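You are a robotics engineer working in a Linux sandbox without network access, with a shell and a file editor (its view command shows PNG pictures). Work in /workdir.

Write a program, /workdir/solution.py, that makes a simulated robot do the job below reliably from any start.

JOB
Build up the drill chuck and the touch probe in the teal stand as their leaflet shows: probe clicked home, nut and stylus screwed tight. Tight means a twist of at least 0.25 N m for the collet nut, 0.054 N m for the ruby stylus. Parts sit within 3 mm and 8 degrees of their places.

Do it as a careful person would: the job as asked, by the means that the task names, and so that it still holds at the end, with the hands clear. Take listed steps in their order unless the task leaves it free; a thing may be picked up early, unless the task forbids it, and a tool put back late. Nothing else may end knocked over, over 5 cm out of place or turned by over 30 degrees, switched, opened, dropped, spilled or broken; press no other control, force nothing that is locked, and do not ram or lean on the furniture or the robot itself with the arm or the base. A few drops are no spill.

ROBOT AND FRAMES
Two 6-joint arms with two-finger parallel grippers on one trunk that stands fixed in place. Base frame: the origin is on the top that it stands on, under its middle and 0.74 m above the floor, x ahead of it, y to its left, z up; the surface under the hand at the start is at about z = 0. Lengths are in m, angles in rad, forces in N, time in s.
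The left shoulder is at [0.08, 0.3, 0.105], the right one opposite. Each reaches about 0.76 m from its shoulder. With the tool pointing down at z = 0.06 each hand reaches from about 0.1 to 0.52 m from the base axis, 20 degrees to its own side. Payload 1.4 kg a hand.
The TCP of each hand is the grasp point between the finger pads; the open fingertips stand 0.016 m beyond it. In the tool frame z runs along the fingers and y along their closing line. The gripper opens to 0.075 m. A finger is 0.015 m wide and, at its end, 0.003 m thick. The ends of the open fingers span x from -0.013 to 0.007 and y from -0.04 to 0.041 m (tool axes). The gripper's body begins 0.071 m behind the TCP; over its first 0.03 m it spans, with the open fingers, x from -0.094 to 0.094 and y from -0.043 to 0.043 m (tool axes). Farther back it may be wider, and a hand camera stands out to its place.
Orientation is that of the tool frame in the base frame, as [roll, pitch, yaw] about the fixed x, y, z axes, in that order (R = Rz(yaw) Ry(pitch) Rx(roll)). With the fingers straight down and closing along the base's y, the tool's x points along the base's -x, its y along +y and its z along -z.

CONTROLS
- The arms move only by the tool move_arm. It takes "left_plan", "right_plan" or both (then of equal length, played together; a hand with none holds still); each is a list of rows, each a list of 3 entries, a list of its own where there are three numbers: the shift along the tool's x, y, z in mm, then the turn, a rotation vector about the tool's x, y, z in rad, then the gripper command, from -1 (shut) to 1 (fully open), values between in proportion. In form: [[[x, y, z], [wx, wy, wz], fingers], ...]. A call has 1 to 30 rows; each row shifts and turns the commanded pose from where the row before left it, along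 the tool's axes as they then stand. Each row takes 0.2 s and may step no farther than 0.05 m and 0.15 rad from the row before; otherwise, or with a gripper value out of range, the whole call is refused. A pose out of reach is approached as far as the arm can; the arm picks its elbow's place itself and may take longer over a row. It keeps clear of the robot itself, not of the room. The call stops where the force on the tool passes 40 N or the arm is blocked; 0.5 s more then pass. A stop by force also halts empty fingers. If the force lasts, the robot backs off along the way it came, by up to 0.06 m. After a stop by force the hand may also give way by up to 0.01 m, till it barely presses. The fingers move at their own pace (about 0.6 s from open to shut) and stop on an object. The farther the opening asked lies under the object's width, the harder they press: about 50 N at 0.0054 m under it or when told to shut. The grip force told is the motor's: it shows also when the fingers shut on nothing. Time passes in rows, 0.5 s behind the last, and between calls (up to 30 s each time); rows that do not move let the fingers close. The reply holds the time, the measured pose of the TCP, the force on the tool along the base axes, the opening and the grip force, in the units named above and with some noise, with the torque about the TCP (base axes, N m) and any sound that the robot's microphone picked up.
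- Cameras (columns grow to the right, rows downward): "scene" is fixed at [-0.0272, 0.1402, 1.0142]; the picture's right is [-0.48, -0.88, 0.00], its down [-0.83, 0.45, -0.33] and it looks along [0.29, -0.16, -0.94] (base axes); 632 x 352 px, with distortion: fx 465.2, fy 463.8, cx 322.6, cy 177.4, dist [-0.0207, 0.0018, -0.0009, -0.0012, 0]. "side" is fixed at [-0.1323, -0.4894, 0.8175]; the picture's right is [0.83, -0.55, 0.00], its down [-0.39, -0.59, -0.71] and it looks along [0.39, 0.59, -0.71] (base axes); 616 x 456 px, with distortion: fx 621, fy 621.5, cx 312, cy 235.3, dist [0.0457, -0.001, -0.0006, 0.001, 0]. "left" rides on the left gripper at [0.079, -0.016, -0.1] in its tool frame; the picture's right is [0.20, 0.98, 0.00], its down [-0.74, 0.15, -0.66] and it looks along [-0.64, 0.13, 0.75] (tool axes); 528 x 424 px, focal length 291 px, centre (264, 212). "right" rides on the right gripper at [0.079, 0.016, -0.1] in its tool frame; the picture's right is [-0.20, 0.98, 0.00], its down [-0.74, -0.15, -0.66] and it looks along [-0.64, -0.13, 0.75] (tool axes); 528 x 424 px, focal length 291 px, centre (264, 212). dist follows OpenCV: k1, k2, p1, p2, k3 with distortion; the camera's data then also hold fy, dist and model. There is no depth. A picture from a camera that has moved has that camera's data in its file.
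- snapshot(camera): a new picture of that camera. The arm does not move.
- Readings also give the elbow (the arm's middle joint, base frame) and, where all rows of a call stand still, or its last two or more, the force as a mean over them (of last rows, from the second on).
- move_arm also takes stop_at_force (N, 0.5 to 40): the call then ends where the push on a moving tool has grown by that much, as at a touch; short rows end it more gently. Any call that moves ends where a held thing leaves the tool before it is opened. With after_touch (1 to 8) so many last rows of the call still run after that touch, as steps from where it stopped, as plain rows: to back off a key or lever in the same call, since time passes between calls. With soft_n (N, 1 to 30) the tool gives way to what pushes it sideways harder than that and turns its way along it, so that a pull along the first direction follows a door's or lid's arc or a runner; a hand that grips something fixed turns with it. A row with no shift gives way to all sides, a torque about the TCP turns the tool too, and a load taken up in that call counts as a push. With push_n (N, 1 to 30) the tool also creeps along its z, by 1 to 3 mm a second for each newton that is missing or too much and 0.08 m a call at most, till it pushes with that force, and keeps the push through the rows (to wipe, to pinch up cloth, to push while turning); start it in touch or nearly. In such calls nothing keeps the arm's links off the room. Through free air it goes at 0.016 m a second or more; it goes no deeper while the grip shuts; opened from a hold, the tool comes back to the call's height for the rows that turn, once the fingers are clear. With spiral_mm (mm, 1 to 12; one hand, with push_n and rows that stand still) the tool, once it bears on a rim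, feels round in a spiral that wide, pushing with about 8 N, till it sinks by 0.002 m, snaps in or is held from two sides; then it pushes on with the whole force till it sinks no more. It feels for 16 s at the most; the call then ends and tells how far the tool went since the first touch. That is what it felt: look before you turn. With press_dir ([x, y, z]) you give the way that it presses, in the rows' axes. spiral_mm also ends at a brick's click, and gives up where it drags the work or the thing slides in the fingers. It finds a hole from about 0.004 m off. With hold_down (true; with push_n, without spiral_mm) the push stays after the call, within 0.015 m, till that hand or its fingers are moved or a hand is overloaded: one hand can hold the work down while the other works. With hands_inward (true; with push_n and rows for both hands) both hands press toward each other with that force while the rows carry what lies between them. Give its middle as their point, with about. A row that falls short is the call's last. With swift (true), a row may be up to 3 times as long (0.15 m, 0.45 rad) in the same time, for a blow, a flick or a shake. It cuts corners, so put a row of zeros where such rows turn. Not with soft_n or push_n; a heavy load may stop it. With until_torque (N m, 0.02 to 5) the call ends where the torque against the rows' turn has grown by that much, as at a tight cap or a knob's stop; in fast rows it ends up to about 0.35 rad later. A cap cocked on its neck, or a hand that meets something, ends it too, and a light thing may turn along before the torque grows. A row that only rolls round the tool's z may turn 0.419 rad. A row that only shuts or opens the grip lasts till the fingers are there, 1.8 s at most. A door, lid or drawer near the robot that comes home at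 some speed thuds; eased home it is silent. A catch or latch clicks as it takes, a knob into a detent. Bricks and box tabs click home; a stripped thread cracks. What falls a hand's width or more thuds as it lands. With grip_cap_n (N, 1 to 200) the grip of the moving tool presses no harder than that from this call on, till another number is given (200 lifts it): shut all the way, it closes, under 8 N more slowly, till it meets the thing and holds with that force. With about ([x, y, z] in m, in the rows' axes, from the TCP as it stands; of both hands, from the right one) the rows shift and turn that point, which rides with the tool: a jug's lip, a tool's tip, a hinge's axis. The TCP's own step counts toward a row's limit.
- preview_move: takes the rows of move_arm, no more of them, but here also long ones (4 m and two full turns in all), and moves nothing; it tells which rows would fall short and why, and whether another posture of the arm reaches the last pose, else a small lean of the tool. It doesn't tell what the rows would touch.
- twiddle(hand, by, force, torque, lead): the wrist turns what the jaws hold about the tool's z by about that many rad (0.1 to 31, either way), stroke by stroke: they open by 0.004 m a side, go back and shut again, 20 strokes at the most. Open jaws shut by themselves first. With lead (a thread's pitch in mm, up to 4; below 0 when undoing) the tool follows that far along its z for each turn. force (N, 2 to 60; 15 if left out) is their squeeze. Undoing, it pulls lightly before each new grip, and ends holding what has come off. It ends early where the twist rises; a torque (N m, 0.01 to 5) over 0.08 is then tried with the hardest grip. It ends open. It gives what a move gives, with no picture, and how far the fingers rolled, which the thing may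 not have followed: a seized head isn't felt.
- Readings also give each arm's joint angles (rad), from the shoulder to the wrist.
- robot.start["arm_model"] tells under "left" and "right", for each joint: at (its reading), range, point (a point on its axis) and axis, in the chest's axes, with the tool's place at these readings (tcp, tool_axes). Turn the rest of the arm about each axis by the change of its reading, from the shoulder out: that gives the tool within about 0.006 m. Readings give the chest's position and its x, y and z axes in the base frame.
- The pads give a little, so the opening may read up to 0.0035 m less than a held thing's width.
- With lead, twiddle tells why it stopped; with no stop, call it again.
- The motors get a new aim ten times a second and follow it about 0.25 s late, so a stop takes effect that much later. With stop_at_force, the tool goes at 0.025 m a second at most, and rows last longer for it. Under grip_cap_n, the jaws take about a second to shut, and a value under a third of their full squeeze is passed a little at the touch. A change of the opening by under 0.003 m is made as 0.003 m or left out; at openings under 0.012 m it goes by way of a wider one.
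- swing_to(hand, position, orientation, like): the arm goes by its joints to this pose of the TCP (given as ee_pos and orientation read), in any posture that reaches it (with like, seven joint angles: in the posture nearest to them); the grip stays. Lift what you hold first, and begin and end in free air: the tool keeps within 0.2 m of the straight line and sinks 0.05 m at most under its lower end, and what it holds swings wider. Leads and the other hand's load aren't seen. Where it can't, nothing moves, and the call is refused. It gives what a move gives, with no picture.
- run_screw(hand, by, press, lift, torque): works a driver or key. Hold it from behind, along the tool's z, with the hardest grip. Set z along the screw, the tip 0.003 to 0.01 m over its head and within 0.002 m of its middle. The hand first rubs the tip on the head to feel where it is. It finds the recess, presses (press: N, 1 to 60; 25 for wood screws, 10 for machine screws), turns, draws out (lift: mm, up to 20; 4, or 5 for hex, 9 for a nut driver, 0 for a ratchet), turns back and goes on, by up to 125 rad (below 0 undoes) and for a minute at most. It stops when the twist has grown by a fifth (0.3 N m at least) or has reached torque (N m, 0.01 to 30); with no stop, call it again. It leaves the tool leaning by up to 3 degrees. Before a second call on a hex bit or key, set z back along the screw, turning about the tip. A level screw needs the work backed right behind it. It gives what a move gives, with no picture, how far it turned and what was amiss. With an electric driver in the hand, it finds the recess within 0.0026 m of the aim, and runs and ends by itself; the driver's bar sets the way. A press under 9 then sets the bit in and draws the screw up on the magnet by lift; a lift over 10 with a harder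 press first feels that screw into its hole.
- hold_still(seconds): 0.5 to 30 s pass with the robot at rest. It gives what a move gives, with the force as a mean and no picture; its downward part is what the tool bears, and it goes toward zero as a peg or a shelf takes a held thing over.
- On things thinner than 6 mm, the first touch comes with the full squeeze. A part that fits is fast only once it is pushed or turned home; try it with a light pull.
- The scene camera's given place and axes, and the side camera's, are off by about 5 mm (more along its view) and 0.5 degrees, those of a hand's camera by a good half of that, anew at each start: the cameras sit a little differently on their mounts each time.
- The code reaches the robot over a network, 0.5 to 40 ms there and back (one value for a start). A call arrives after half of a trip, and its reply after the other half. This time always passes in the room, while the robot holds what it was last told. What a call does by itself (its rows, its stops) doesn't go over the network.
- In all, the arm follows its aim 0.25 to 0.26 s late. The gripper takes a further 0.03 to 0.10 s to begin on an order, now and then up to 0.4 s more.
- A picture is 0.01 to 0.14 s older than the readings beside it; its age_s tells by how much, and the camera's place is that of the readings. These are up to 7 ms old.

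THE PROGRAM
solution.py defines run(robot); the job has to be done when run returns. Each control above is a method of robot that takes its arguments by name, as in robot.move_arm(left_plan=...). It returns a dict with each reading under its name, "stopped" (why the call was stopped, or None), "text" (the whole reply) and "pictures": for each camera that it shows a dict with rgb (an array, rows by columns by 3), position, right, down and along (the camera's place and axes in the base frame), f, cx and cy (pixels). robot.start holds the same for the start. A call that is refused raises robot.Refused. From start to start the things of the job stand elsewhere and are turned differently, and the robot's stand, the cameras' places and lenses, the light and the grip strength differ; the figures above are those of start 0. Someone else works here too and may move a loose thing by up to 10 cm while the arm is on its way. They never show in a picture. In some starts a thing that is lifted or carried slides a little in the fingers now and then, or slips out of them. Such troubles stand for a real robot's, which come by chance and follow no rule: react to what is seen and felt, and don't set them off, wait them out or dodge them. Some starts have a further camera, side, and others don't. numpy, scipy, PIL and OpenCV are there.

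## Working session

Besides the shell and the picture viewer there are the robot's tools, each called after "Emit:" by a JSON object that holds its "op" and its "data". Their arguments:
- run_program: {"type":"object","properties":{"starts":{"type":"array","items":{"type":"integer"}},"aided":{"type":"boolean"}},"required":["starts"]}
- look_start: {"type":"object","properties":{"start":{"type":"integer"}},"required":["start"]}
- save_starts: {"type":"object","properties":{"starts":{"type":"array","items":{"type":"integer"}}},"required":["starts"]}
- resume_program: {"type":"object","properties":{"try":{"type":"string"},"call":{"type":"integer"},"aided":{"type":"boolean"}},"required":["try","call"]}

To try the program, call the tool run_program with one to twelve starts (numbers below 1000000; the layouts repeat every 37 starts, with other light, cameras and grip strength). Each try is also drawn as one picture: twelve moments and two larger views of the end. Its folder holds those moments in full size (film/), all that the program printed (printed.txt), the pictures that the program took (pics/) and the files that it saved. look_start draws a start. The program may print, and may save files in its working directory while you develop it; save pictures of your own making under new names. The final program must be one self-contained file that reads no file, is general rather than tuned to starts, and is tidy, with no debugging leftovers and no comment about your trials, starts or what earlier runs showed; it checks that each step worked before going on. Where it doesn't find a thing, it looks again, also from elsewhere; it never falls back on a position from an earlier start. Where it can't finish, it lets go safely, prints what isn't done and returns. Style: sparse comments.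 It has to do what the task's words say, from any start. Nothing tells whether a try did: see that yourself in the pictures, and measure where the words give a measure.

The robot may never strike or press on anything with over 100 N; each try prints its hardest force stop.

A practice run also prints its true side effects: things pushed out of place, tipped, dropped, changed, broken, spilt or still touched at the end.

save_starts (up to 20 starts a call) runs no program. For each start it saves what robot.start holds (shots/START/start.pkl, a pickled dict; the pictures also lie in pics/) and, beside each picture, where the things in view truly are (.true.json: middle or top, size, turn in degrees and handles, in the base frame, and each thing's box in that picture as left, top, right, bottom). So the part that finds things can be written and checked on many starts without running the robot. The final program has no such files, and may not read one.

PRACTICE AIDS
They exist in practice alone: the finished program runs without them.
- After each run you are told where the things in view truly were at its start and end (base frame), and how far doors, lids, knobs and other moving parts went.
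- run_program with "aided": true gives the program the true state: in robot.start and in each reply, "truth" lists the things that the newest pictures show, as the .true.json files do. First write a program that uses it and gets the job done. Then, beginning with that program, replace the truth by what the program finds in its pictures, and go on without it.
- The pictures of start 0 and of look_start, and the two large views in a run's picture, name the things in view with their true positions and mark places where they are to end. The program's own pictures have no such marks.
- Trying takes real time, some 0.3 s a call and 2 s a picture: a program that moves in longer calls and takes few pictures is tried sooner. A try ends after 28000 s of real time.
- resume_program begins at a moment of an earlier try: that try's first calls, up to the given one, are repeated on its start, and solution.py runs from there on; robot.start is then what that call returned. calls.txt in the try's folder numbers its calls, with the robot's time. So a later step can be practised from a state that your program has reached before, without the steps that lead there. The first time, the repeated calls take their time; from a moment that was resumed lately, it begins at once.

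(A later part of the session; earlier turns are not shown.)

```bash
cd /workdir && cat src/h_grasp.py src/i_handle.py
```

```text
# ---------------------------------------------------------------- grasps

# A grip: the spot on the part's axis, how far beyond the TCP that lies on the pads, the part's width there,
# and how much wider the fingers open. The tight ones are for parts that lie awkwardly.
GRIPS = {"chuck": [(10, 4, 46, 12), (37, 5, 31.5, 12)], "shank": [(10, 4, 46, 12)], "probe": [(19, 5, 40, 12)],
         "nut": [(11, 9, 41, 12)], "collet": [(28, 10, 24.4, 12)], "drill": [(68, 4, 12, 12)], "stylus": [(8, 12, 14, 12)]}
TIGHT_GRIPS = {"chuck": [(10, 9, 46, 7), (37, 9, 31.5, 7), (-14, 9, 29.5, 7)],
               "shank": [(10, 9, 46, 7), (18, 9, 46, 6), (28, 9, 40, 7), (-14, 9, 29.5, 7)],
               "probe": [(19, 9, 40, 6), (28, 9, 40, 6), (8, 9, 40, 6)],
               "nut": [(10, 11, 41, 7), (13, 12, 41, 7), (4, 12, 41, 7)], "collet": [(28, 11, 24.4, 6), (8, 11, 20.5, 8)],
               "drill": [(60, 12.5, 12, 9)], "stylus": [(6, 12.5, 14, 8)]}
# Where there is no room beside a lying part, two of its end faces are pinched. The drill is taken by the end that sticks out.
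END_GRIPS = {"chuck": [(10, 33, 20, 10)], "shank": [(18, 33, 36, 10)], "probe": [(16.5, 18.5, 57, 9)],
             "nut": [(11.5, 26, 23, 10)], "collet": [(16, 16, 32, 10)], "stylus": [],
             "drill": [(8, 12.5, 12, 8), (25, 12.5, 12, 8), (42, 12.5, 12, 8), (84, 12.5, 12, 8)]}
ROLLS = np.radians(np.arange(-180, 180, 10))
LEANS = np.radians([15, 25, 35, 45, 52, 58, 65, 72, 80, 90, 105, 120, 135, 150, 165])
LEANS = np.r_[LEANS, -LEANS]
PAD = np.vstack([beads([np.interp(z, [-21, 2, 9, 16], [-40, -20, -12, -5]), 0, z], [7, 0, z], 14) for z in np.linspace(-21, 16, 26)])


def grip_pose(roll, lean, along, depth, endwise=False):
    """The tool in a part's frame: closing across the axis, or along it, and leaning so far from pointing down along it."""
    return spin(Z, roll) @ pose(along * Z) @ spin(Y, PI - lean) @ spin(Z, endwise * PI / 2) @ pose([0.003, 0, -depth])


def grip_width(part, hold):
    """How wide a part is at the widest spot that the pads cover."""
    spots = carry(hold, PAD)
    return 2 * np.sqrt((part.radius(spots[..., 2]).clip(0) ** 2 - (spots[..., :2] ** 2).sum(-1)).max(-1).clip(0))


def room_at(cell, arm, poses, opening, without=()):
    """The room at these tool poses; less near the end of the arm's range."""
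    q = arm.solve(poses, roughly=True)
    ok = (slack(q) > 0.02) & (poses[..., 2, 2] < 0.1)
    room = np.full(ok.shape, -1.0)
    if ok.any():
        q[ok] = arm.solve(poses[ok])
        ok &= slack(q) > 0.02
    if ok.any():
        ease = np.minimum((slack(q[ok]) - 0.02) / 10, (nimbleness(q[ok]) - 0.05) / 3)
        room[ok] = np.minimum(cell.clearance(arm, q[ok], opening, without, alone=True), np.where(ease > 0, ease, -1))
    return room


def room_along(cell, arm, poses, opening, without=()):
    """The least room over a series of poses; the first axis runs along the series."""
    room = np.full(poses.shape[1:-2], 1.0)
    for T in poses:
        ok = room > -0.004
        if ok.any():
            room[ok] = np.minimum(room[ok], room_at(cell, arm, T[ok], opening, without))
    return room


def pick_room(cell, arm, part, grips, opening):
    """Room for taking a part with these grips, and whether to come along the fingers or from above."""
    T = part.T @ grips
    room = room_along(cell, arm, np.array([pose(up * Z) @ T for up in (0, 0.05, 0.025)]), opening, (part,))
    ways = np.full((2, *room.shape), -1.0)
    T, ok = T[room > -0.004], room > -0.004
    for way, at in zip(ways, (lambda d: T @ pose(-d * Z), lambda d: pose(d * Z) @ T)) if len(T) else ():
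        way[ok] = room_along(cell, arm, np.array([at(d) for d in (0, 0.015, 0.03, 0.05)]), opening)
    return np.minimum(room, ways.max(0)), ways[1] > ways[0] + 0.001


def spread_out(room, steps):
    """Rates each of ROLLS by its room and by that of its neighbours."""
    return room.clip(-1, 0.004) + 0.02 * sum(np.roll(room.clip(-0.005), k, -1) for k in range(-steps, steps + 1))


class Grasp:
    def __init__(self, arm, grip, lean, roll=0.0, room=0.0, above=False, endwise=False):
        self.arm, self.lean, self.room, self.above, self.endwise = arm, lean, room, above, endwise
        self.along, depth, self.width, play = np.array(grip) * MM
        self.opening = self.width + play
        self.hold = grip_pose(roll, lean, self.along, depth, endwise)


def grasps(cell, part, grips, endwise=False):
    """For each arm, grip and lean the roomiest way of taking a part where it is."""
    found = []
    for arm in cell.arms:
        for grip in grips:
            along, depth, width, play = np.array(grip) * MM
            fitting = grip_width(part, grip_pose(0.0, LEANS, along, depth)) < width + 0.0025
            leans = np.repeat([PI / 2, -PI / 2], 3) if endwise else LEANS[fitting]
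            rolls = ROLLS + np.arange(len(leans))[:, None] % 3 * (ROLLS[1] - ROLLS[0]) / 3
            room, above = pick_room(cell, arm, part, grip_pose(rolls, leans[:, None], along, depth, endwise), width + play)
            found += [Grasp(arm, grip, leans[i], rolls[i, j], room[i, j], above[i, j], endwise)
                      for i, j in enumerate(spread_out(room, 3).argmax(1)) if room[i, j] > -0.003]
    return found


def most_room(picks):
    return max([grasp.room for grasp in picks], default=-1)


def ways_to_take(cell, part):
    picks, lying = grasps(cell, part, GRIPS[part.name]), np.sin(tilt(part.T)) > 0.5
    if lying if part.name in PLATE_HOLES else most_room(picks) < 0.0015:
        picks += grasps(cell, part, TIGHT_GRIPS[part.name])
    if lying and most_room(picks) < 0.0005:
        picks += grasps(cell, part, END_GRIPS[part.name], part.name != "drill")
    return picks


# For each part: its socket, what takes it, and the height of its foot or flange
# when it meets the mouth, when the fit gets snug, when it may be let go at the earliest and at the latest, and at home.
SEATS = {"chuck": (SOCKET_Y, None, 159, 100, 94, 86, 80), "shank": (-SOCKET_Y, None, 159, 100, 94, 86, 80),
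         "collet": (SOCKET_Y, "chuck", 130, 120, 118, 111, 108), "drill": (SOCKET_Y, "collet", 140, 139, 120, 109, 108),
         "nut": (SOCKET_Y, "drill", 204, 130, 132, 126, 121.7), "probe": (-SOCKET_Y, "shank", 128, 127, 125, 116, 116),
         "stylus": (-SOCKET_Y, "probe", 167, 166.5, 165, 162, 161)}
HOVER = 0.012
MOST_DROOP = 0.042  # an arm that hangs farther below its command counts as blocked


class Seat:
    def __init__(self, cell, part):
        self.cell, self.part = cell, part
        self.y, host, *heights = SEATS[part.name]
        self.host = cell.parts[host] if host and cell.parts[host] not in cell.loose else None
        self.mouth, self.snug, self.inside, self.release, self.home = np.array(heights) * MM

    def at(self, height, roll=0.0):
        place = carry(self.host.T, np.array([self.host.z[-1] * Z]))[0, :2] if self.host else (0, self.y)
        return pose([*place, height]) @ spin(Z, roll)

    def holds_part(self):
        T = self.part.T
        return T is not None and norm(T[:2, 3] - self.at(0)[:2, 3]) < 0.005 and tilt(T) < 0.12 and 0.07 < T[2, 3] < self.inside

    def room(self, arm, hold, opening):
        """For each of ROLLS, the room that the arm has while it puts the part in."""
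        heights = self.release, self.mouth + HOVER, (self.mouth + self.release) / 2
        poses = np.array([self.at(z, ROLLS) @ hold for z in heights])
        frames = chain(np.nan_to_num(arm.solve(poses[0], roughly=True)))
        give = weight_torque(frames, [(6, self.part.mass, carry(inv(hold), self.part.centre)[0])]) / STIFFNESS
        droop = norm((jacobian(frames)[:, :3] * give[:, None]).sum(-1), axis=1)
        return np.minimum(room_along(self.cell, arm, poses, opening, (self.part,)), (MOST_DROOP - droop) / 4)

    def rate(self, grasp):
        """How well a grasp serves for putting the part in; below zero if it doesn't."""
        room = self.room(grasp.arm, grasp.hold, grasp.opening) if abs(grasp.lean) < 1.6 and not grasp.endwise else np.zeros(1)
        if (room > 0.0005).sum() < 3:
            return -1
        return 0.004 + min(room.max(), 0.003) + 0.0003 * min((room > 0).sum(), 10) - 0.002 * abs(abs(grasp.lean) - 0.6)


def shoves(cell, part):
    """Ways of sliding a hemmed-in part into the open with the shut fingertips: rating, arm, first pose, shift."""
    lying, axis = np.sin(tilt(part.T)) > 0.5, part.T[:3, 2]
    angles = np.arctan2(axis[1], axis[0]) + np.radians(np.arange(-20, 21, 4) if lying else np.arange(0, 180, 20))
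    skin, lengths, found, n = carry(part.T, part.skin), np.arange(16) * 0.01, [], 1500
    for way in spin(Z, np.r_[angles, angles + PI])[:, :3, 0]:
        swept = skin + lengths[:, None, None] * way
        space = np.minimum.reduce([solid.distance(swept) for solid in cell.solids(part) + cell.furniture + cell.keep_out])
        free = np.minimum.accumulate(space.min(1)) > min(space[0].min(), 0) - 0.003
        gain = space.clip(0, 0.03).mean(1)
        gain = (gain - gain[0] - 0.04 * lengths) * free
        if gain.max() < 0.001:
            continue
        end = 0 if (way @ axis if lying else axis[2]) > 0 else -1
        spot = carry(part.T, np.array([part.z[end] * Z]))[0] - 0.012 * way + (0 if lying else 0.008 * Z - part.r.max() * way)
        offsets = cell.random.uniform(-1, 1, (n, 2)) * (0.001 + 0.6 * part.r[end]) - [0, 0.001]
        first = frame(spot + offsets @ [np.cross(Z, way), Z], cell.random.normal(size=(n, 3)) * 0.3 - Z,
                      cell.random.normal(size=(n, 3))) @ pose(-0.014 * Z)
        shift = (lengths[gain.argmax()] + 0.01) * way
        onward = np.vstack([np.linspace(0.15 * shift, shift, 6), shift + 0.04 * Z])
        for arm in cell.arms:
            room = room_along(cell, arm, pose(onward[:, None]) @ first, 0, (part,))
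            if (ok := room > -0.001).any():
                room[ok] = np.minimum(room[ok], room_along(cell, arm, pose(np.outer([0, 0.025, 0.05], Z)[:, None]) @ first[ok], 0))
            rating = np.where(room > -0.001, 3 * room.clip(-1, 0.002) - norm(offsets, axis=1), -1)
            found.append((rating.max() + gain.max() + 0.1 * lying * abs(way @ axis), arm, first[rating.argmax()], shift))
    return found


def resting_places(cell, part):
    """Free poses to put a part down in, and how well it can be taken to its seat from each."""
    x, y, heading = cell.random.uniform((-0.21, -0.3, -PI), (0.16, 0.34, PI), (3000, 3)).T
    T = part.at_rest(x, y, heading, cell.random.choice(part.put_tilts, len(x)))
    T = T[cell.room_for(moved_balls(T, part.balls), (part,), 1) > 0.025][:300]
    seat, onward = Seat(cell, part), np.zeros(len(T))
    for arm in cell.arms:
        for grasp in (Grasp(arm, GRIPS[part.name][0], lean) for lean in np.radians([35, 45, 52, 58, -35, -45, -58])):
            if (rating := seat.rate(grasp)) > 0:
                room = level_room(cell, part, grasp, T).max(1)
                onward = np.maximum(onward, (room > 0.001) * (rating + room.clip(0, 0.008)))
    return T, onward


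def level_room(cell, part, grasp, places):
    """For each place and each of ROLLS, the room for a grasp there whose fingers close about level."""
    hold = inv(grasp.arm.load_pose) if grasp.arm.load else grasp.hold
    T = places[:, None] @ spin(Z, ROLLS) @ hold
    level = (np.abs(T[..., 2, 1]) < 0.2) & (T[..., 2, 2] < 0)
    room = np.full(level.shape, -1.0)
    room[level] = room_along(cell, grasp.arm, np.array([T[level], pose(0.05 * Z) @ T[level]]), grasp.opening, (part,))
    return room


# ---------------------------------------------------------------- taking and putting

def back_off(cell, arm):
    """Takes the open hand out from round a part, by the roomiest way."""
    T = arm.tool
    ways = [unit(-T[:3, 2] * a + Z * b) for a, b in ((1, 0), (1, 1), (0, 1), (1, -0.3))]
    poses = pose(np.array([0.008, 0.016, 0.03, 0.05])[:, None, None] * ways) @ T
    way = ways[room_along(cell, arm, poses, arm.opening).argmax()]
    poses = pose(np.linspace(0.006, 0.05, 7)[:, None] * way) @ T
    poses = poses[np.minimum.accumulate(slack(arm.solve(poses))) > -0.02]
    if len(poses):
        arm.through(poses)


def let_go(cell, arm):
    arm.relax()
    arm.load = None
    arm.grip(arm.grasp.opening)
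    back_off(cell, arm)


def check_hold(cell, arm):
    """Sees how the load sits in the fingers now."""
    view, part = cell.look(arm), arm.load
    for size in (1, 2.5):
        part.T = arm.tool @ arm.load_pose
        spread = spread_in(arm.tool, size * np.array([0.002, 0.0005, 0.002]), size * np.array([0.012, 0.06, 0.012]))
        share = refit(cell, part, [view], spread, arm.grasp.along)
        say('  hold', part.name, view.placed, round(share, 2), mm(gap(arm.tool @ arm.load_pose, part.T))); keep(view, 'hold_' + part.name, cell, [part])  #D
        if share > 0.55:
            arm.load_pose = inv(arm.tool) @ part.T
            break
    part.T = arm.tool @ arm.load_pose
    return view


def take(cell, part, grasp):
    """Picks a part up. False if the arm has no way there."""
    arm, cell.handled = grasp.arm, part

    def before(distance):
        T = part.T @ grasp.hold
        return pose(distance * Z) @ T if grasp.above else T @ pose(-distance * Z)

    rest(cell, cell.other(arm))
    arm.grip(grasp.opening, grip_cap_n=200)
    if not cell.travel(arm, arm.solve(before(0.05))) or not arm.reaches(before(-0.003)):
        say('  no way to take', part.name, arm.name, mm(grasp.along), np.degrees(grasp.lean).round())  #D
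        return False
    view, thought = cell.look(arm), part.T
    share = refit(cell, part, [view], rest_doubt(part.T) / 3)
    say('  take', part.name, arm.name, 'at', mm(grasp.along), 'lean', np.degrees(grasp.lean).round(), 'room', mm(grasp.room), view.placed, round(share, 2), mm(gap(thought, part.T))); keep(view, 'take_' + part.name, cell, [part])  #D
    if share < 0.5:
        raise Trouble(f"the {part.name} isn't where it was")
    arm.grasp = grasp
    for distance, within in ((0.03, 0.002), (0.018, 0.0012), (0.008, 0.0012), (0, 0.001)):
        arm.move(before(distance), 0.04)
        arm.settle(before(distance), within, 3)
        if norm(gap(arm.tool, before(distance))[:3]) > 0.004:
            st(arm, '  held up', before(distance))  #D
            arm.move(before(0.05), 0.04)
            return False
    st(arm, '  at', before(0))  #D
    arm.grip(0)
    st(arm, '  shut', before(0))  #D
    if not -0.004 < arm.opening - grasp.width < 0.002:
        raise Trouble(f"the fingers missed the {part.name}")
    arm.load, arm.load_pose, arm.bearing = part, inv(grasp.hold), 1.0
    start = arm.tool
    for up in (0.008, 0.02, 0.05):
        arm.move(pose(up * Z) @ start, 0.04)
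    check_hold(cell, arm)
    return True


def lower(arm, goal, snug, wary, press=0.004):
    """Lowers the load to a pose or till it bears, steering it above the height snug and going slowly near the heights wary."""
    part, owed = arm.load, 0
    while (left := (height := part.T[2, 3]) - goal[2, 3]) > 0.0007 and owed < press:
        step = min(left + 0.001, np.clip(np.abs(height - np.array(wary)).min() / 2, 0.003, 0.012))
        steered = pose((left - step) * Z) @ goal @ inv(arm.load_pose)
        arm.move(steered if height > snug else pose(-step * Z) @ arm.tool, 0.025)
        owed = max(0, owed + step - (height - part.T[2, 3]) - 0.0002)
        say('     low', mm(part.T[:3, 3] - goal[:3, 3]), mm(part.T[:2, 2]), mm(owed), arm.force)  #D


def rate_places(cell, part, grasp, places, onward):
    room = level_room(cell, part, grasp, places)
    return np.where(room > 0.0005, room.clip(0, 0.004) + (onward - 0.01 * norm(places[:, :2, 3] - part.T[:2, 3], axis=1))[:, None] + 0.01, -1)


def put_down(cell, arm, places, onward):
    """Lays the load on the bench, in the best of these places. False if the arm gets to none."""
    part = arm.load
    rating = rate_places(cell, part, arm.grasp, places, onward)
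    for i in np.argsort(-rating.max(1))[:5]:
        goal = places[i] @ spin(Z, ROLLS[rating[i].argmax()])
        T = goal @ inv(arm.load_pose)
        if rating[i].max() > 0 and cell.travel(arm, arm.solve(pose(0.04 * Z) @ T), 0.7) and arm.reaches(pose(-0.01 * Z) @ T):
            say('  put down', mm(goal[:3, 3]), goal[:3, 2].round(2), mm(onward[i]))  #D
            check_hold(cell, arm)
            lower(arm, pose(-0.006 * Z) @ goal, 0, [goal[2, 3] + 0.004], 0.003)
            arm.relax()
            arm.load = None
            arm.grip(arm.opening + 0.004)
            let_go(cell, arm)
            part.T = goal
            view = cell.look(arm)
            locate(cell, part, [view], goal[:3, 3], 0.07)
            keep(view, 'laid_' + part.name, cell, [part] * (part.T is not None)); check(cell, cell.robot.truth, [part.name])  #D
            if part.T is None:
                part.T = goal
                search(cell, part)
            return True
    return False


def ranked(cell, options, rating):
    """The options that serve, best first. The whim shuffles them, so that a second go is not the same as the first."""
    ratings = np.array([rating(option) for option in options])
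    return [options[i] for i in np.argsort(-ratings - cell.whim * cell.random.random(len(options))) if ratings[i] > -0.5]


def lay_open(cell, part, picks, places, onward):
    """Moves a part to a place that it can be taken to its seat from. False if the hands can't get at it."""
    def ease(grasp):
        return 4 * min(grasp.room, 0.004) - 0.15 * abs(grasp.along - part.centre[0, 2])

    for grasp in ranked(cell, ranked(cell, picks, ease)[:10], lambda g: ease(g) + rate_places(cell, part, g, places, onward).max())[:4]:
        if take(cell, part, grasp):
            if not put_down(cell, grasp.arm, places, onward):
                raise Trouble(f"there is no place to put the {part.name}")
            return True
    return False


def make_room(cell, part):
    """Moves the loose part that is nearest to this one out of the way."""
    apart = {other: part.distance(carry(other.T, other.skin)).min() + 0.035 * (other.name in PLATE_HOLES)
             for other in cell.loose if other is not part and other.T is not None}
    return any(lay_open(cell, other, ways_to_take(cell, other), *resting_places(cell, other))
               for other in sorted(apart, key=apart.get) if apart[other] < 0.05)


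def shove(cell, part):
    """Slides a part into the open. False if there is no way to."""
    for _, arm, first, shift in ranked(cell, shoves(cell, part), lambda option: option[0])[:4]:
        rest(cell, cell.other(arm))
        arm.grip(0, grip_cap_n=10)
        if cell.travel(arm, arm.solve(pose(0.05 * Z) @ first)) and arm.reaches(first):
            view = cell.look(arm)
            say('  shove', part.name, arm.name, mm(first[:3, 3]), first[:3, 2].round(2), first[:3, 0].round(2), mm(shift), view.placed); keep(view, 'shove', cell, [part])  #D
            start = part.T
            for step in np.vstack([np.outer([0.025, 0.012, 0.005, 0], Z), np.linspace(0, shift, int(norm(shift) / 0.008) + 2)]):
                arm.move(pose(step) @ first, 0.03)
                st(arm, '    shoving', pose(step) @ first)  #D
                if norm(gap(arm.tool, pose(step) @ first)[:3]) > 0.009:
                    break
                part.T = pose(step * [1, 1, 0]) @ start
            arm.relax()
            arm.shift(-0.004 * unit(shift))
            arm.shift(0.05 * Z)
            arm.grip(0.04)
            search(cell, part)
            return True
    return False


def fetch(cell, part):
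    """Takes a part so that it can go to its seat. Where it lies badly for that, it is first put down in another pose."""
    seat = Seat(cell, part)
    for _ in range(4):
        picks = ways_to_take(cell, part)
        direct = [grasp for grasp in picks if grasp.room > 0.0005 and grasp.along > 0]
        for grasp in ranked(cell, direct, lambda g: seat.rate(g) + 2 * min(g.room, 0.004))[:4]:
            if take(cell, part, grasp):
                return grasp.arm
        if not (lay_open(cell, part, picks, *resting_places(cell, part)) or shove(cell, part) or make_room(cell, part)):
            break
    raise Trouble(f"the hands can't get at the {part.name}")


def rescue(cell, part):
    """Moves a part into the open now, if the parts that are built in before it would hem it in."""
    built, usual = [Part(other.name) for other in cell.loose[:cell.loose.index(part)]], cell.keep_out
    for ghost in built:
        ghost.T = pose([0, SEATS[ghost.name][0], SEATS[ghost.name][-1] * MM])
    cell.keep_out = usual + built
    room_then = most_room(ways_to_take(cell, part))
    places = room_then < 0 and resting_places(cell, part)
    cell.keep_out = usual
    if places and most_room(picks := ways_to_take(cell, part)) > room_then + 0.001:
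        say('rescue', part.name, mm(most_room(picks)))  #D
        lay_open(cell, part, picks, *places)
```

```bash
cd /workdir && cat src/j_build.py src/k_job.py
```

```text
# ---------------------------------------------------------------- putting a part on its seat

# Parts with a short spigot, which would topple if they were let go on the rim, and the push that seats it.
SPIGOT_PUSH = {"probe": 9, "stylus": 3}


def sight_in(cell, arm, host, views, shift, turn):
    """Measures the load, and what is to take it, in placed pictures."""
    part, rise = arm.load, 0
    if host:
        thought = host.T
        share = refit(cell, host, views, spread_in(host.T, 0.0004, 0.004))
        say('  host', round(share, 2), mm(gap(thought, host.T)))  #D
        if share < 0.5:
            host.T = thought
        rise = host.T[2, 3] - thought[2, 3]
        host.T = pose(-rise * Z) @ host.T
    thought = part.T
    share = refit(cell, part, views, spread_in(part.T, shift, turn))
    say('  sight', len(views), round(share, 2), mm(gap(thought, part.T))); check(cell, cell.robot.truth, [part.name])  #D
    for i, v in enumerate(views): keep(v, 'sight_%s%d' % (part.name, i), cell, [part] + [host] * bool(host))  #D
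    if share > 0.5:
        arm.load_pose = inv(arm.tool) @ pose(-rise * Z) @ part.T
    part.T = arm.tool @ arm.load_pose
    return share > 0.5


def push_at(arm, T, force):
    """The wrench at the TCP that pushes straight down at the place T."""
    return np.r_[-force * Z, np.cross(T[:3, 3] - arm.tool[:3, 3], -force * Z)]


def wiggle(arm, seat, force):
    """Pushes the load down while its aim spirals out and in again, so that a spigot on the rim finds the bore."""
    arm.relax()
    arm.push = push_at(arm, arm.load.T, force)
    centre = seat.at(arm.load.T[2, 3])[:3, 3] - arm.load.T[:3, 3]
    a = np.linspace(0, 6 * PI, 26)[:, None]
    arm.through(pose(centre + 0.004 * np.sin(a / 6) * (np.cos(a) * X + np.sin(a) * Y)) @ arm.tool)
    say('  wiggled', mm(arm.load.T[:3, 3] - seat.at(0)[:3, 3]), arm.force)  #D
    arm.relax()


def insert(cell, arm):
    """Brings the load over its seat and lowers it in, while the other hand's camera watches."""
    part, watcher = arm.load, cell.other(arm)
    seat = Seat(cell, part)

    def hover(above, within):
        arm.settle(seat.at(seat.mouth + above, roll) @ inv(arm.load_pose), within)

    def sight_again(shift, turn):
        sight_in(cell, arm, seat.host, [view for view in (cell.look(arm), cell.look(watcher, 0)) if view.placed], shift, turn)

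    room = seat.room(arm, inv(arm.load_pose), arm.grasp.opening)
    away = np.abs(arm.solve(seat.at(seat.mouth, ROLLS) @ inv(arm.load_pose), roughly=True) - arm.q).max(1)
    for i in np.argsort(0.0004 * np.nan_to_num(away, nan=9) - spread_out(room, 3))[:4]:
        roll = ROLLS[i]
        if room[i] > -0.002 and cell.travel(arm, arm.solve(seat.at(seat.mouth + HOVER, roll) @ inv(arm.load_pose)), 0.7):
            break
    else:
        raise Trouble(f"there is no way to the {part.name}'s seat")
    for _ in range(4):
        hover(HOVER, 0.002)
        views = [view for view in [check_hold(cell, arm)] if view.placed]
        foot = carry(part.T, grid([-0.005, 0.005], [-0.005, 0.005], part.z[0] + np.array([0.002 - HOVER, 0.002, 0.02])))
        for _ in range(2):
            views += filter(None, [cell.observe(watcher, foot, views, without=(part, seat.host))])
        if not sight_in(cell, arm, seat.host, views, 0.0025, 0.04) and not sight_in(cell, arm, seat.host, views, 0.005, 0.12):
            continue
        hover(0.006, 0.001)
        hover(0.003, 0.0005)
        sight_again(0.0008, 0.01)
        hover(0.002, 0.0004)
        st(arm, '  hover', seat.at(seat.mouth + 0.002, roll) @ inv(arm.load_pose))  #D
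        lower(arm, seat.at(seat.release, roll), seat.snug, [seat.mouth, seat.snug, seat.release])
        say('  height', mm(part.T[2, 3]))  #D
        if part.name in SPIGOT_PUSH or part.T[2, 3] > seat.inside:
            wiggle(arm, seat, SPIGOT_PUSH.get(part.name, 3))
        if part.name in SPIGOT_PUSH:
            sight_again(0.0015, 0.025)
            say('  height', mm(part.T[:3, 3] - seat.at(0)[:3, 3]))  #D
        if part.T[2, 3] < seat.inside:
            return
        arm.relax()
        arm.bearing = 1.0
        arm.shift((seat.mouth + 0.004 - part.T[2, 3]) * Z, 0.03)
    raise Trouble(f"the {part.name} doesn't go in")


def standing_height(cell, part):
    """Looks how high a part stands on its seat."""
    seat, views = Seat(cell, part), []
    top = seat.at(seat.home + part.z[-1])
    spots = carry(top, grid([-1, 1], [-1, 1], [0]) * (part.r[-1] + 0.002))
    for look in range(3):
        for arm in cell.arms:
            view = cell.observe(arm, spots, views, without=(part,)) if look else cell.look(arm, 0.5 * (not views))
            views += [view] if view and view.placed else []
        fits = []
        for height in (seat.home, seat.release + 0.004):
            part.T = seat.at(height)
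            fits.append((refit(cell, part, views, spread_in(part.T, [0.0006, 0.0006, 0.003], 0.015)), part.T))
        share, part.T = max(fits, key=lambda fit: fit[0])
        say('  standing', len(views), [(round(s, 2), mm(T[2, 3])) for s, T in fits], mm(part.T[:3, 3]), mm(part.T[:2, 2])); check(cell, cell.robot.truth, [part.name])  #D
        for i, v in enumerate(views): keep(v, 'stand_%s%d' % (part.name, i), cell, [part])  #D
        if share > 0.55:
            return part.T[2, 3]
    raise Trouble(f"the {part.name} isn't on its seat")


# ---------------------------------------------------------------- turning a part on its seat

TURN_GRIPS = {"chuck": (40, 8, 31.5, 10), "shank": (29, 10, 40, 10), "nut": (11, 8, 41, 10), "stylus": (8, 12, 14, 10),
              "probe": (24, 6, 40, 10)}


class Turner:
    """Takes a part that stands on its seat between the fingers, and turns it clockwise stroke by stroke."""

    def __init__(self, cell, part):
        self.part, self.seat, options = part, Seat(cell, part), []
        self.height, self.roll = part.T[2, 3], 0.0
        for arm in cell.arms:
            for lean in np.radians([0, 10, 18, 26, 34, 42, 50]):
                grasp = Grasp(arm, TURN_GRIPS[part.name], lean)
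                T = self.seat.at(self.height, ROLLS) @ grasp.hold
                poses = np.array([T, pose(-0.003 * Z) @ T, T @ pose(-0.04 * Z)])
                free = np.tile(room_along(cell, arm, poses, grasp.opening, (part,)) > 0.0005, 2)
                spans = (np.array([np.argmin(free[i:]) for i in range(len(ROLLS))]) - 1) * (ROLLS[1] - ROLLS[0])
                grasp.hold = spin(Z, ROLLS[spans.argmax()] + spans.max() / 2) @ grasp.hold
                options.append((min(spans.max(), 2.6), grasp))
        for arm in cell.arms:
            rest(cell, arm)
        for self.span, self.grasp in sorted(options, key=lambda option: 1.5 * option[1].lean - option[0])[:6]:
            self.arm = arm = self.grasp.arm
            arm.grip(self.grasp.opening)
            if self.span > 0.4 and cell.travel(arm, arm.solve(self.at(0.0) @ pose(-0.04 * Z))):
                break
        else:
            raise Trouble(f"the hands can't get at the {part.name}")
        say('  turner', arm.name, 'lean', np.degrees(self.grasp.lean).round(), 'span', np.degrees(self.span).round())  #D
        arm.grasp = self.grasp
        cell.look(arm)
        for back in (0.02, 0.008, 0):
            arm.move(self.at(0.0) @ pose(-back * Z), 0.04)
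            arm.settle(self.at(0.0) @ pose(-back * Z), 0.0012, 3)

    def at(self, roll):
        return self.seat.at(self.height, roll) @ self.grasp.hold

    def swing(self, roll):
        self.arm.through(self.at(np.linspace(self.roll, roll, int(abs(roll - self.roll) / 0.11) + 2)[1:]))
        self.arm.settle(self.at(roll), 0.0008, 4)
        self.roll = roll

    def grip(self, squeeze, stroke):
        """Swings the open fingers back for a stroke of this size and closes them."""
        self.swing(min(stroke, self.span) / 2)
        self.arm.grip(0, grip_cap_n=squeeze)
        if not -0.004 < self.arm.opening - self.grasp.width < 0.003:
            raise Trouble(f"the fingers missed the {self.part.name}")
        self.arm.relax()

    def turn(self, angle, push=0.0, **options):
        """Turns on, as far as the span goes, and pushes down meanwhile. Returns how far, and why it stopped if it did."""
        arm, axis, start = self.arm, self.seat.at(self.height), self.arm.tool
        angle = min(angle, self.roll + self.span / 2)
        arm.push = push_at(arm, axis, push)
        aims = axis @ spin(Z, np.linspace(0, -angle, int(angle / 0.09) + 2)[1:]) @ inv(axis) @ arm.frames(arm.aim)[-1]
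        q = arm.solve(aims)
        stopped = arm.follow(q[slack(q) > -0.02], **options) if slack(q[0]) > -0.02 else None
        turned = -gap(start, arm.tool)[5]
        self.roll -= turned if stopped else angle
        return turned, stopped

    def torque(self):
        lever = self.arm.tool[:3, 3] - self.seat.at(self.height)[:3, 3]
        return self.arm.torque[2] + np.cross(lever, self.arm.force)[2]

    def strain(self, most):
        """Turns on in small steps, until the torque is that high. Returns the torques felt."""
        readings = [0]
        while len(readings) < 11 and readings[-1] < most:
            self.turn(0.04)
            readings.append(self.torque())
        for _ in range(3):
            self.seat.cell.ask("hold_still", seconds=0.5)
            readings.append(self.torque())
        say('      strain', np.round(readings, 2), mm(self.arm.opening))  #D
        return readings[1:]

    def twist(self, squeeze, most):
        """The twist that the part takes: what a short stroke needs beyond the same stroke with open fingers."""
        self.swing(0.2)
        friction = np.median(self.strain(most))
        self.grip(squeeze, 0.4)
        twist = np.convolve(self.strain(most), np.ones(4) / 4, "valid").max() - friction
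        self.release()
        return twist

    def release(self):
        self.arm.relax()
        self.arm.grip(self.grasp.opening)

    def leave(self):
        self.swing(0.0)
        back_off(self.seat.cell, self.arm)


def turn_onto_keys(cell, part):
    """Turns a holder that stands on the socket's keys until its slots drop over them."""
    turner, turned, sunk = Turner(cell, part), 0, False
    while turned < 2.2 * PI and not sunk:
        turner.grip(20, turner.span)
        start = turner.arm.tool[2, 3]
        while turner.roll > 0.02 - turner.span / 2 and not sunk:
            turned += max(turner.turn(0.45, 9)[0], 0.1)
            sunk = turner.arm.tool[2, 3] < start - 0.0065
            say('    keys', np.degrees(turned).round(), mm(turner.arm.tool[2, 3] - start), np.round(turner.torque(), 2))  #D
        turner.release()
    turner.leave()


def click_home(cell, part):
    """Pushes a part down harder and harder, until its catch is heard."""
    turner = Turner(cell, part)
    turner.grip(200, 0)
    arm = turner.arm
    for force in range(4, 35, 3):
        arm.push = push_at(arm, part.T, force)
        stopped = arm.follow([arm.aim] * 3)
        say('   press', force, mm(arm.tool[:3, 3]), arm.force, stopped, cell.heard)  #D
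        if stopped or "snap" in cell.heard:
            break
    turner.release()
    turner.leave()


# For each thread: pitch, squeeze and push of the fingers, the twist that counts as tight here, and the one not to go beyond.
THREADS = {"nut": (0.0015, 42, 2, 0.38, 0.6), "stylus": (0.0007, 22, 1, 0.08, 0.3)}
THREAD_TURNS = 3.25 * 2 * PI


def screw_tight(cell, part):
    turner, (pitch, squeeze, push, tight, most) = Turner(cell, part), THREADS[part.name]
    twist, enough = 0, max(THREAD_TURNS, part.turned) + 3 * PI
    while twist < tight and part.turned < enough:
        stroke = max(THREAD_TURNS + 0.1 - part.turned, 0.8)
        turner.grip(squeeze, stroke)
        angle, stopped = turner.turn(stroke, push, until_torque=0.7 * most)
        say('   stroke', np.degrees(part.turned + angle).round(), stopped, np.round(turner.torque(), 2), mm(turner.arm.opening), turner.arm.force)  #D
        turner.release()
        part.turned += max(angle, 0.5)
        turner.height = max(turner.seat.home, turner.height - pitch * angle / 2 / PI)
        if stopped or part.turned > THREAD_TURNS:
            twist = turner.twist(squeeze, most)
            say('   twist', twist.round(3), cell.heard); cell.picture(turner.arm.name); check(cell, cell.robot.truth, [part.name, 'probe', 'chuck'])  #D
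    turner.leave()
    if twist < tight:
        raise Trouble(f"the {part.name} doesn't get tight")


# ---------------------------------------------------------------- the job

def finish(cell, part):
    """Makes a part that stands on its seat fast there, and sees that it is home."""
    home = Seat(cell, part).home
    height = standing_height(cell, part)
    if part.name in ("chuck", "shank") and height > home + 0.004:
        turn_onto_keys(cell, part)
    elif part.name == "probe" and "snap" not in cell.heard:
        click_home(cell, part)
    elif part.name in THREADS:
        screw_tight(cell, part)
    elif height < home + 0.003:
        part.T = frame([*part.T[:2, 3], home], Z)
        return
    if standing_height(cell, part) > home + (0.0015 if part.name == "probe" and "snap" not in cell.heard else 0.003):
        raise Trouble(f"the {part.name} isn't home")
    part.T = frame([*part.T[:2, 3], home], Z)


def free_hands(cell):
    """Puts down what a hand holds, and takes the open hands out from among the things."""
    for arm in cell.arms:
        arm.push = np.zeros(6)
        if part := arm.load:
            seat = Seat(cell, part)
            if norm(part.T[:2, 3] - seat.at(0)[:2, 3]) < 0.01 and part.T[2, 3] < seat.mouth + HOVER:
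                arm.shift((seat.mouth + HOVER - part.T[2, 3]) * Z, 0.03)
            if not put_down(cell, arm, *resting_places(cell, part)):
                lower(arm, pose(-part.T[2, 3] * Z) @ part.T, 0, [0.03])
                let_go(cell, arm)
        elif arm.grasp and cell.clearance(arm, arm.q) < 0.02:
            let_go(cell, arm)


def build_in(cell, part):
    if not Seat(cell, part).holds_part():
        arm = fetch(cell, part)
        cell.heard, part.turned = "", 0.0
        insert(cell, arm)
        let_go(cell, arm)
    finish(cell, part)


def persist(cell, step, part, attempts):
    """Tries a step until it works, and looks anew after each trouble. Returns the last trouble if it never works."""
    for attempt in range(attempts):
        cell.whim = 0.002 * attempt
        try:
            if attempt or any(arm.load for arm in cell.arms):
                free_hands(cell)
            handled, cell.handled = cell.handled, None
            if attempt and handled not in (None, part):
                search(cell, handled)
            if attempt or part.T is None:
                search(cell, part)
            return step(cell, part)
        except (Trouble, cell.robot.Refused) as trouble:
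            say('TROUBLE', part.name, cell.robot.last['clock'], trouble)  #D
            reason = trouble
    return reason


def get_to_know(cell):
    views = find_place(cell)
    for counts in ((7, 7), (3, 3)):
        views = views + survey(cell, counts)
        fit_leaflets(cell, views)
        for part in sorted(cell.loose, key=lambda part: -part.mass):
            if part.T is None:
                locate(cell, part, views, first=known_places(cell, part), propped=False)
        if all(part.T is not None for part in cell.loose):
            break
    cell.floor = 0
    check(cell, cell.robot.truth)  #D


def run(robot):
    cell = Cell(robot)
    try:
        get_to_know(cell)
        dump(cell, 'before_rescue')  #D
        for part in cell.loose[1:]:
            if part.T is not None:
                persist(cell, rescue, part, 3)
        while cell.loose:
            say('=====', cell.loose[0].name, robot.last['clock'], len(robot.log) - 1, round(time.time() - T0)); dump(cell, 'before_' + cell.loose[0].name)  #D
            if trouble := persist(cell, build_in, cell.loose[0], 8):
                raise trouble
            cell.loose.pop(0)
    except (Trouble, robot.Refused) as trouble:
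        print(f"Stopped because {trouble}. Not built in: {', '.join(part.name for part in cell.loose)}.")
    try:
        free_hands(cell)
        for arm in cell.arms:
            rest(cell, arm)
    except (Trouble, robot.Refused) as trouble:
        print(f"The hands are not clear: {trouble}.")
```

```bash
cd /workdir && cat dev/harness.py dev/x0.py dev/x7.py; echo ------; cat dev/t21.py; echo -----; cat dev/t18.py; echo ----; cat dev/t26.py; echo ----; cat dev/replay.py; ls; ls runs* | tail -20
```

```text
# ---- dev harness
import pickle, time, os, sys, traceback
np.set_printoptions(precision=4, suppress=True, linewidth=200)
LOGF = open('dev.txt', 'w')
def say(*a):
    print(*a, file=LOGF, flush=True)
KEPT = [0]
def mm(v): return (np.asarray(v) * 1000).round(1)
class Log:
    def __init__(s, robot):
        s.r = robot; s.log = [('start', {}, robot.start)]; s.start = robot.start; s.Refused = robot.Refused; s.truth = {}; s.note(robot.start); s.n = 0
    def note(s, r):
        for t in r.get('truth') or []: s.truth[t['name']] = t
    def __getattr__(s, n):
        def f(**k):
            r = getattr(s.r, n)(**k); s.log.append((n, k, r)); s.note(r); s.last = r if 'clock' in r else s.__dict__.get('last')
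            return r
        return f
    def save(s):
        out = []
        for n, k, r in s.log:
            r = dict(r); r['pictures'] = {a: dict(b) for a, b in dict(r.get('pictures', {})).items()}; out.append((n, k, r))
        pickle.dump(out, open('log.pkl', 'wb'))
def flat(o):
    if isinstance(o, (Cell,)): return ('@cell',)
    if isinstance(o, (View, Solid, Arm)): return ('@', type(o).__name__, {k: (('@part', v.name) if k == 'load' and v else ('@grasp', {a: b for a, b in v.__dict__.items() if a != 'arm'}) if k == 'grasp' and v else flat(v)) for k, v in o.__dict__.items() if k not in ('image', 'maps')})
    if isinstance(o, list): return [flat(x) for x in o]
    if isinstance(o, dict): return {k: flat(x) for k, x in o.items()}
    return o
def unflat(o, cell):
    if isinstance(o, tuple) and len(o) and isinstance(o[0], str):
        if o[0] == '@cell': return cell
        if o[0] == '@part': return cell.parts[o[1]]
        if o[0] == '@grasp':
            x = object.__new__(Grasp); x.__dict__.update(o[1]); return x
        if o[0] == '@':
            x = object.__new__(globals()[o[1]]); x.__dict__.update({k: unflat(v, cell) for k, v in o[2].items()})
            if o[1] == 'View': x.maps = {}; x.image = cv2.GaussianBlur(x.rgb.astype(np.float32), (0, 0), 0.6)
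            return x
    if isinstance(o, list): return [unflat(x, cell) for x in o]
    if isinstance(o, dict): return {k: unflat(x, cell) for k, x in o.items()}
    return o
def dump(cell, name, **extra):
    d = {k: flat(v) for k, v in cell.__dict__.items() if k != 'robot'}; d['loose'] = [('@part', p.name) for p in cell.loose]; d['handled'] = None
    pickle.dump((d, flat(extra)), open(name + '.pkl', 'wb')); say('state', name, 'clock', cell.robot.last['clock'])
def restore(robot, path):
    d, extra = pickle.load(open(path, 'rb')); cell = object.__new__(Cell); cell.robot = robot
    cell.parts = unflat(d.pop('parts'), cell)
    for k, v in d.items(): setattr(cell, k, unflat(v, cell))
    for a in cell.arms:
        for k, v in dict(helping=False, grasp=None, command=a.aim, bearing=1., push=np.zeros(6)).items(): a.__dict__.setdefault(k, v)
    for a in cell.arms:
        if a.grasp: a.grasp.arm = a
    cell.__dict__.setdefault('whim', 0.); cell.__dict__.setdefault('handled', None)
    cell.__dict__.setdefault('loose', [cell.parts[n] for n in ORDER])
    if not cell.__dict__.get('fixed_cameras'): cell.fixed_cameras = {}
    for n, p in cell.parts.items(): p.__dict__.update({k: v for k, v in Part(n).__dict__.items() if k != 'T'})
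    return cell, unflat(extra, cell)
TRUE = {'chuck': 'collet chuck', 'shank': 'probe shank', 'probe': 'touch probe', 'collet': 'gold collet', 'drill': 'twist drill', 'nut': 'collet nut', 'stylus': 'ruby stylus'}
def check(cell, truth, only=None, o=None):
    d = truth.get('twist drill')
    if not truth: return
    o = cell.__dict__.setdefault('_o', None) if o is None else o
    if o is None: o = cell._o = np.array([.257, d['centre'][1] + .2105, 0])
    for n, p in cell.parts.items():
        t = truth.get(TRUE[n])
        if t and (only is None or n in only): say('   ', n, 'true', mm(t['centre'] - o), t['tilt'], t['yaw'], 'mine-true', None if p.T is None else (mm(carry(p.T, np.array([p.middle * Z]))[0] - t['centre'] + o), round(np.degrees(tilt(p.T)))))
def keep(view, name, cell=None, parts=()):
    im = cv2.resize((255 * (view.rgb[..., ::-1] / 255) ** .8).astype(np.uint8), None, fx=2, fy=2, interpolation=cv2.INTER_CUBIC)
    for p in parts:
        for x, y in view.project(view.edges_of(p, cell.solids())[:, :3]): cv2.circle(im, (int((2 * x + .5) * 16), int((2 * y + .5) * 16)), 12, (0, 0, 255), -1, cv2.LINE_AA, 4)
    KEPT[0] += 1; cv2.imwrite('%03d_%s.jpg' % (KEPT[0], name), im)
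def resume(robot, path):
    r = Log(robot); cell, ex = restore(r, '/workdir/runs/' + path + '.pkl'); r.last = robot.start
    return r, cell, ex
def st(arm,n,T=None):
    say(n,'tcp',mm(arm.tool[:3,3]),*(() if T is None else ('miss',mm(gap(arm.tool,T)))),'lag',mm(arm.aim-arm.q),mm(gap(chain(arm.q)[-1],chain(arm.aim)[-1])[:3]),'F',arm.force.round(1),'open',mm(arm.opening))
T0=time.time()
run_=run
def run(robot):
    r=Log(robot)
    try: run_(r)
    finally:
        say('END',r.last['clock'],len(r.log)-1,round(time.time()-T0));r.save()
run_=run
travel_=Cell.travel
FELL=set();RNG=np.random.default_rng(int(time.time()))
def travel(self,arm,goal,pace=1.0):
    if arm.load and arm.load.name not in FELL and slack(goal)>0 and arm.load.name in ('drill','stylus'):
        way=Router(self,arm,goal).way()
        if way is not None:
            FELL.add(arm.load.name)
            rows=arm.rows_through(way[1:],pace);y=(arm.frames(rows)[-1]@arm.load_pose)[:,1,3]
            arm.follow(rows[:np.abs(y+.105).argmin()+1])
            say('DROP',arm.load.name,mm(arm.load.T[:3,3]),len(self.robot.log))
            arm.grip(arm.opening+.02);arm.grip(0)
    return travel_(self,arm,goal,pace)
Cell.travel=travel
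persist_=persist
def persist(cell,step,part,attempts): return persist_(cell,step,part,min(attempts,5))
def run(robot):
    r=Log(robot)
    try: run_(r)
    finally:
        say('END',r.last['clock'],len(r.log)-1,round(time.time()-T0));r.save()
------
exec(open('/workdir/dev/lib.py').read())
def load(run,state):
    cell,ex=restore(None,f'/workdir/runs/{run}/before_{state}.pkl')
    cell.keep_out=[Solid(cones=[(0, 0, 560, 900, 170, 170)], T=cell.robot_pose)]
    cell.furniture[0]=Solid([[(15, y - 106, 0), (105, y + 106, 6)] for y in (-300, 300)], [(0, 0, 0, 35, 57, 57), (0, 0, 35, 110, 42, 42), (0, 0, 110, 560, 30, 30), *[(60, y, 0, 70, 46, 46) for y in (-300, 300)]], cell.robot_pose, dark=True)
    return cell
def lay(part,x,y,heading,lean):
    T=part.at_rest(0,0,heading,lean);mid=carry(T,np.array([part.middle*Z]))[0];return part.at_rest(x-mid[0],y-mid[1],heading,lean)
def trial(cell,part):
    for k in range(4):
        t0=time.time();picks=ways_to_take(cell,part);print('  ',mm(carry(part.T,np.array([part.middle*Z]))[0]),'picks',len(picks),mm(most_room(picks)),sorted({(float(mm(g.along)),g.endwise) for g in picks if g.room>-.001}),round(time.time()-t0,1))
        if most_room(picks)>-.001: return
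        t0=time.time();S=ranked(cell,shoves(cell,part),lambda o:o[0])
        print('     shoves',len(S),round(time.time()-t0,1),[(round(s[0],3),s[1].name,mm(s[3])[:2]) for s in S[:3]])
        if not S: print('     STUCK');return
        print('      z',S[0][2][:3,2].round(2),'x',S[0][2][:3,0].round(2))
        part.T=pose(S[0][3]-.01*unit(S[0][3]))@part.T
if __name__=='__main__':
  for run,x,y,h in (('037_start3',.02,-.1165,-2),('037_start3',.02,-.1195,180),('037_start5',-.041,-.1145,-7),('037_start5',-.041,-.1145,173),('037_start5',0,-.101,0),('037_start3',0,-.11,180),('037_start3',-.048,0,90),('037_start3',.048,0,90),('037_start3',0,.117,0)):
    cell=load(run,'drill');p=cell.parts['drill'];p.T=lay(p,x,y,np.radians(h),PI/2);print(run,x,y,h);trial(cell,p)
  cell=load('037_start8','shank');p=cell.parts['shank']
  for h in (109,-71):
    p.T=lay(p,-.185,.0005,np.radians(h),np.radians(76));print('shank');trial(cell,p)
-----
exec(open('/workdir/dev/replay.py').read())
cell,V,truth=views_from('036_start34','nut',506,533)
p=cell.parts['nut']
for W in (V[:4],V[4:]):
    t0=time.time();locate(cell,p,W,np.array([.036,-.079,0]),.17);print(time.time()-t0,p.T[:3,2]);check(cell,truth,['nut'])
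    picks=ways_to_take(cell,p)
    for g in picks: print(g.arm.name,mm(g.along),np.degrees(g.lean).round(),mm(g.room),g.endwise)
----
import re,glob,numpy as np,collections
S=collections.defaultdict(list);F=collections.defaultdict(list)
mid=dict(chuck=-9.2,shank=-16.2,probe=16.5,nut=11.5,collet=16,drill=48,stylus=26.5)
for f in sorted(glob.glob('/workdir/runs/03[3-9]_*/dev.txt')):
    fits=[];first=True
    for l in open(f):
        m=re.match(r'\s+fit (\w+) \[(.*?)\] \[(.*?)\] \[(.*?)\]',l)
        if m: fits.append((m.group(1),*[np.array(m.group(k).split(),float) for k in (2,3,4)]));continue
        m=re.match(r'\s+(\w+) true \[(.*?)\]',l)
        if m:
            n=m.group(1);c=np.array(m.group(2).split(),float);mine=[x for x in fits if x[0]==n];fits=[x for x in fits if x[0]!=n]
            ok=[x for x in mine if np.linalg.norm(x[1]+mid[n]*x[2]-c)<5];bad=[x for x in mine if np.linalg.norm(x[1]+mid[n]*x[2]-c)>35]
            if ok: S[n].append(max(ok,key=lambda x:x[3][0]+x[3][2])[3])
            if bad: F[n].append(max(bad,key=lambda x:x[3][0]+x[3][2])[3])
for n in mid:
    a=np.array(S[n]);print(n,'true',len(a),'colour',np.percentile(a[:,0],[0,5,50]).round(2),'own',np.percentile(a[:,1],[0,5,50]).round(2),'share',np.percentile(a[:,2],[0,5,50]).round(2))
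    a=np.array(F[n])
    if len(a): print('     false',len(a),'colour',np.percentile(a[:,0],[50,90,100]).round(2),'own',np.percentile(a[:,1],[50,90,100]).round(2),'share',np.percentile(a[:,2],[50,90,100]).round(2))
----
exec(open('/workdir/dev/lib.py').read())
class Fake:
    Refused=KeyError
    def snapshot(s,camera): return s.r
def views_from(run,state,a,b):
    cell,ex=restore(Fake(),f'/workdir/runs/{run}/before_{state}.pkl');L=pickle.load(open(f'/workdir/runs/{run}/log.pkl','rb'));V=[];truth={}
    for i,(n,k,r) in enumerate(L[:b]):
        for t in r.get('truth') or []: truth[t['name']]=t
        if i<a: continue
        if 'left_ee_pos' in r:
            for arm in cell.arms: arm.read(r)
        if n=='snapshot':
            cell.robot.r=r;c=k['camera']
            v=cell.look(cell.arms[c=='right'],0) if c in('left','right') else cell.picture(c,cell.fixed_cameras[c])
            v.i=i;V.append(v)
    return cell,V,truth
__pycache__
build.sh
dev
pics
runs
shots
solution.py
src
start0
tmp
036_start2
036_start21
036_start29
036_start34
036_start35
036_start6
037_start12
037_start15
037_start17
037_start3
037_start5
037_start8
038_start12
038_start18
038_start22
038_start23
038_start24
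038_start25
038_start3
038_start5
```

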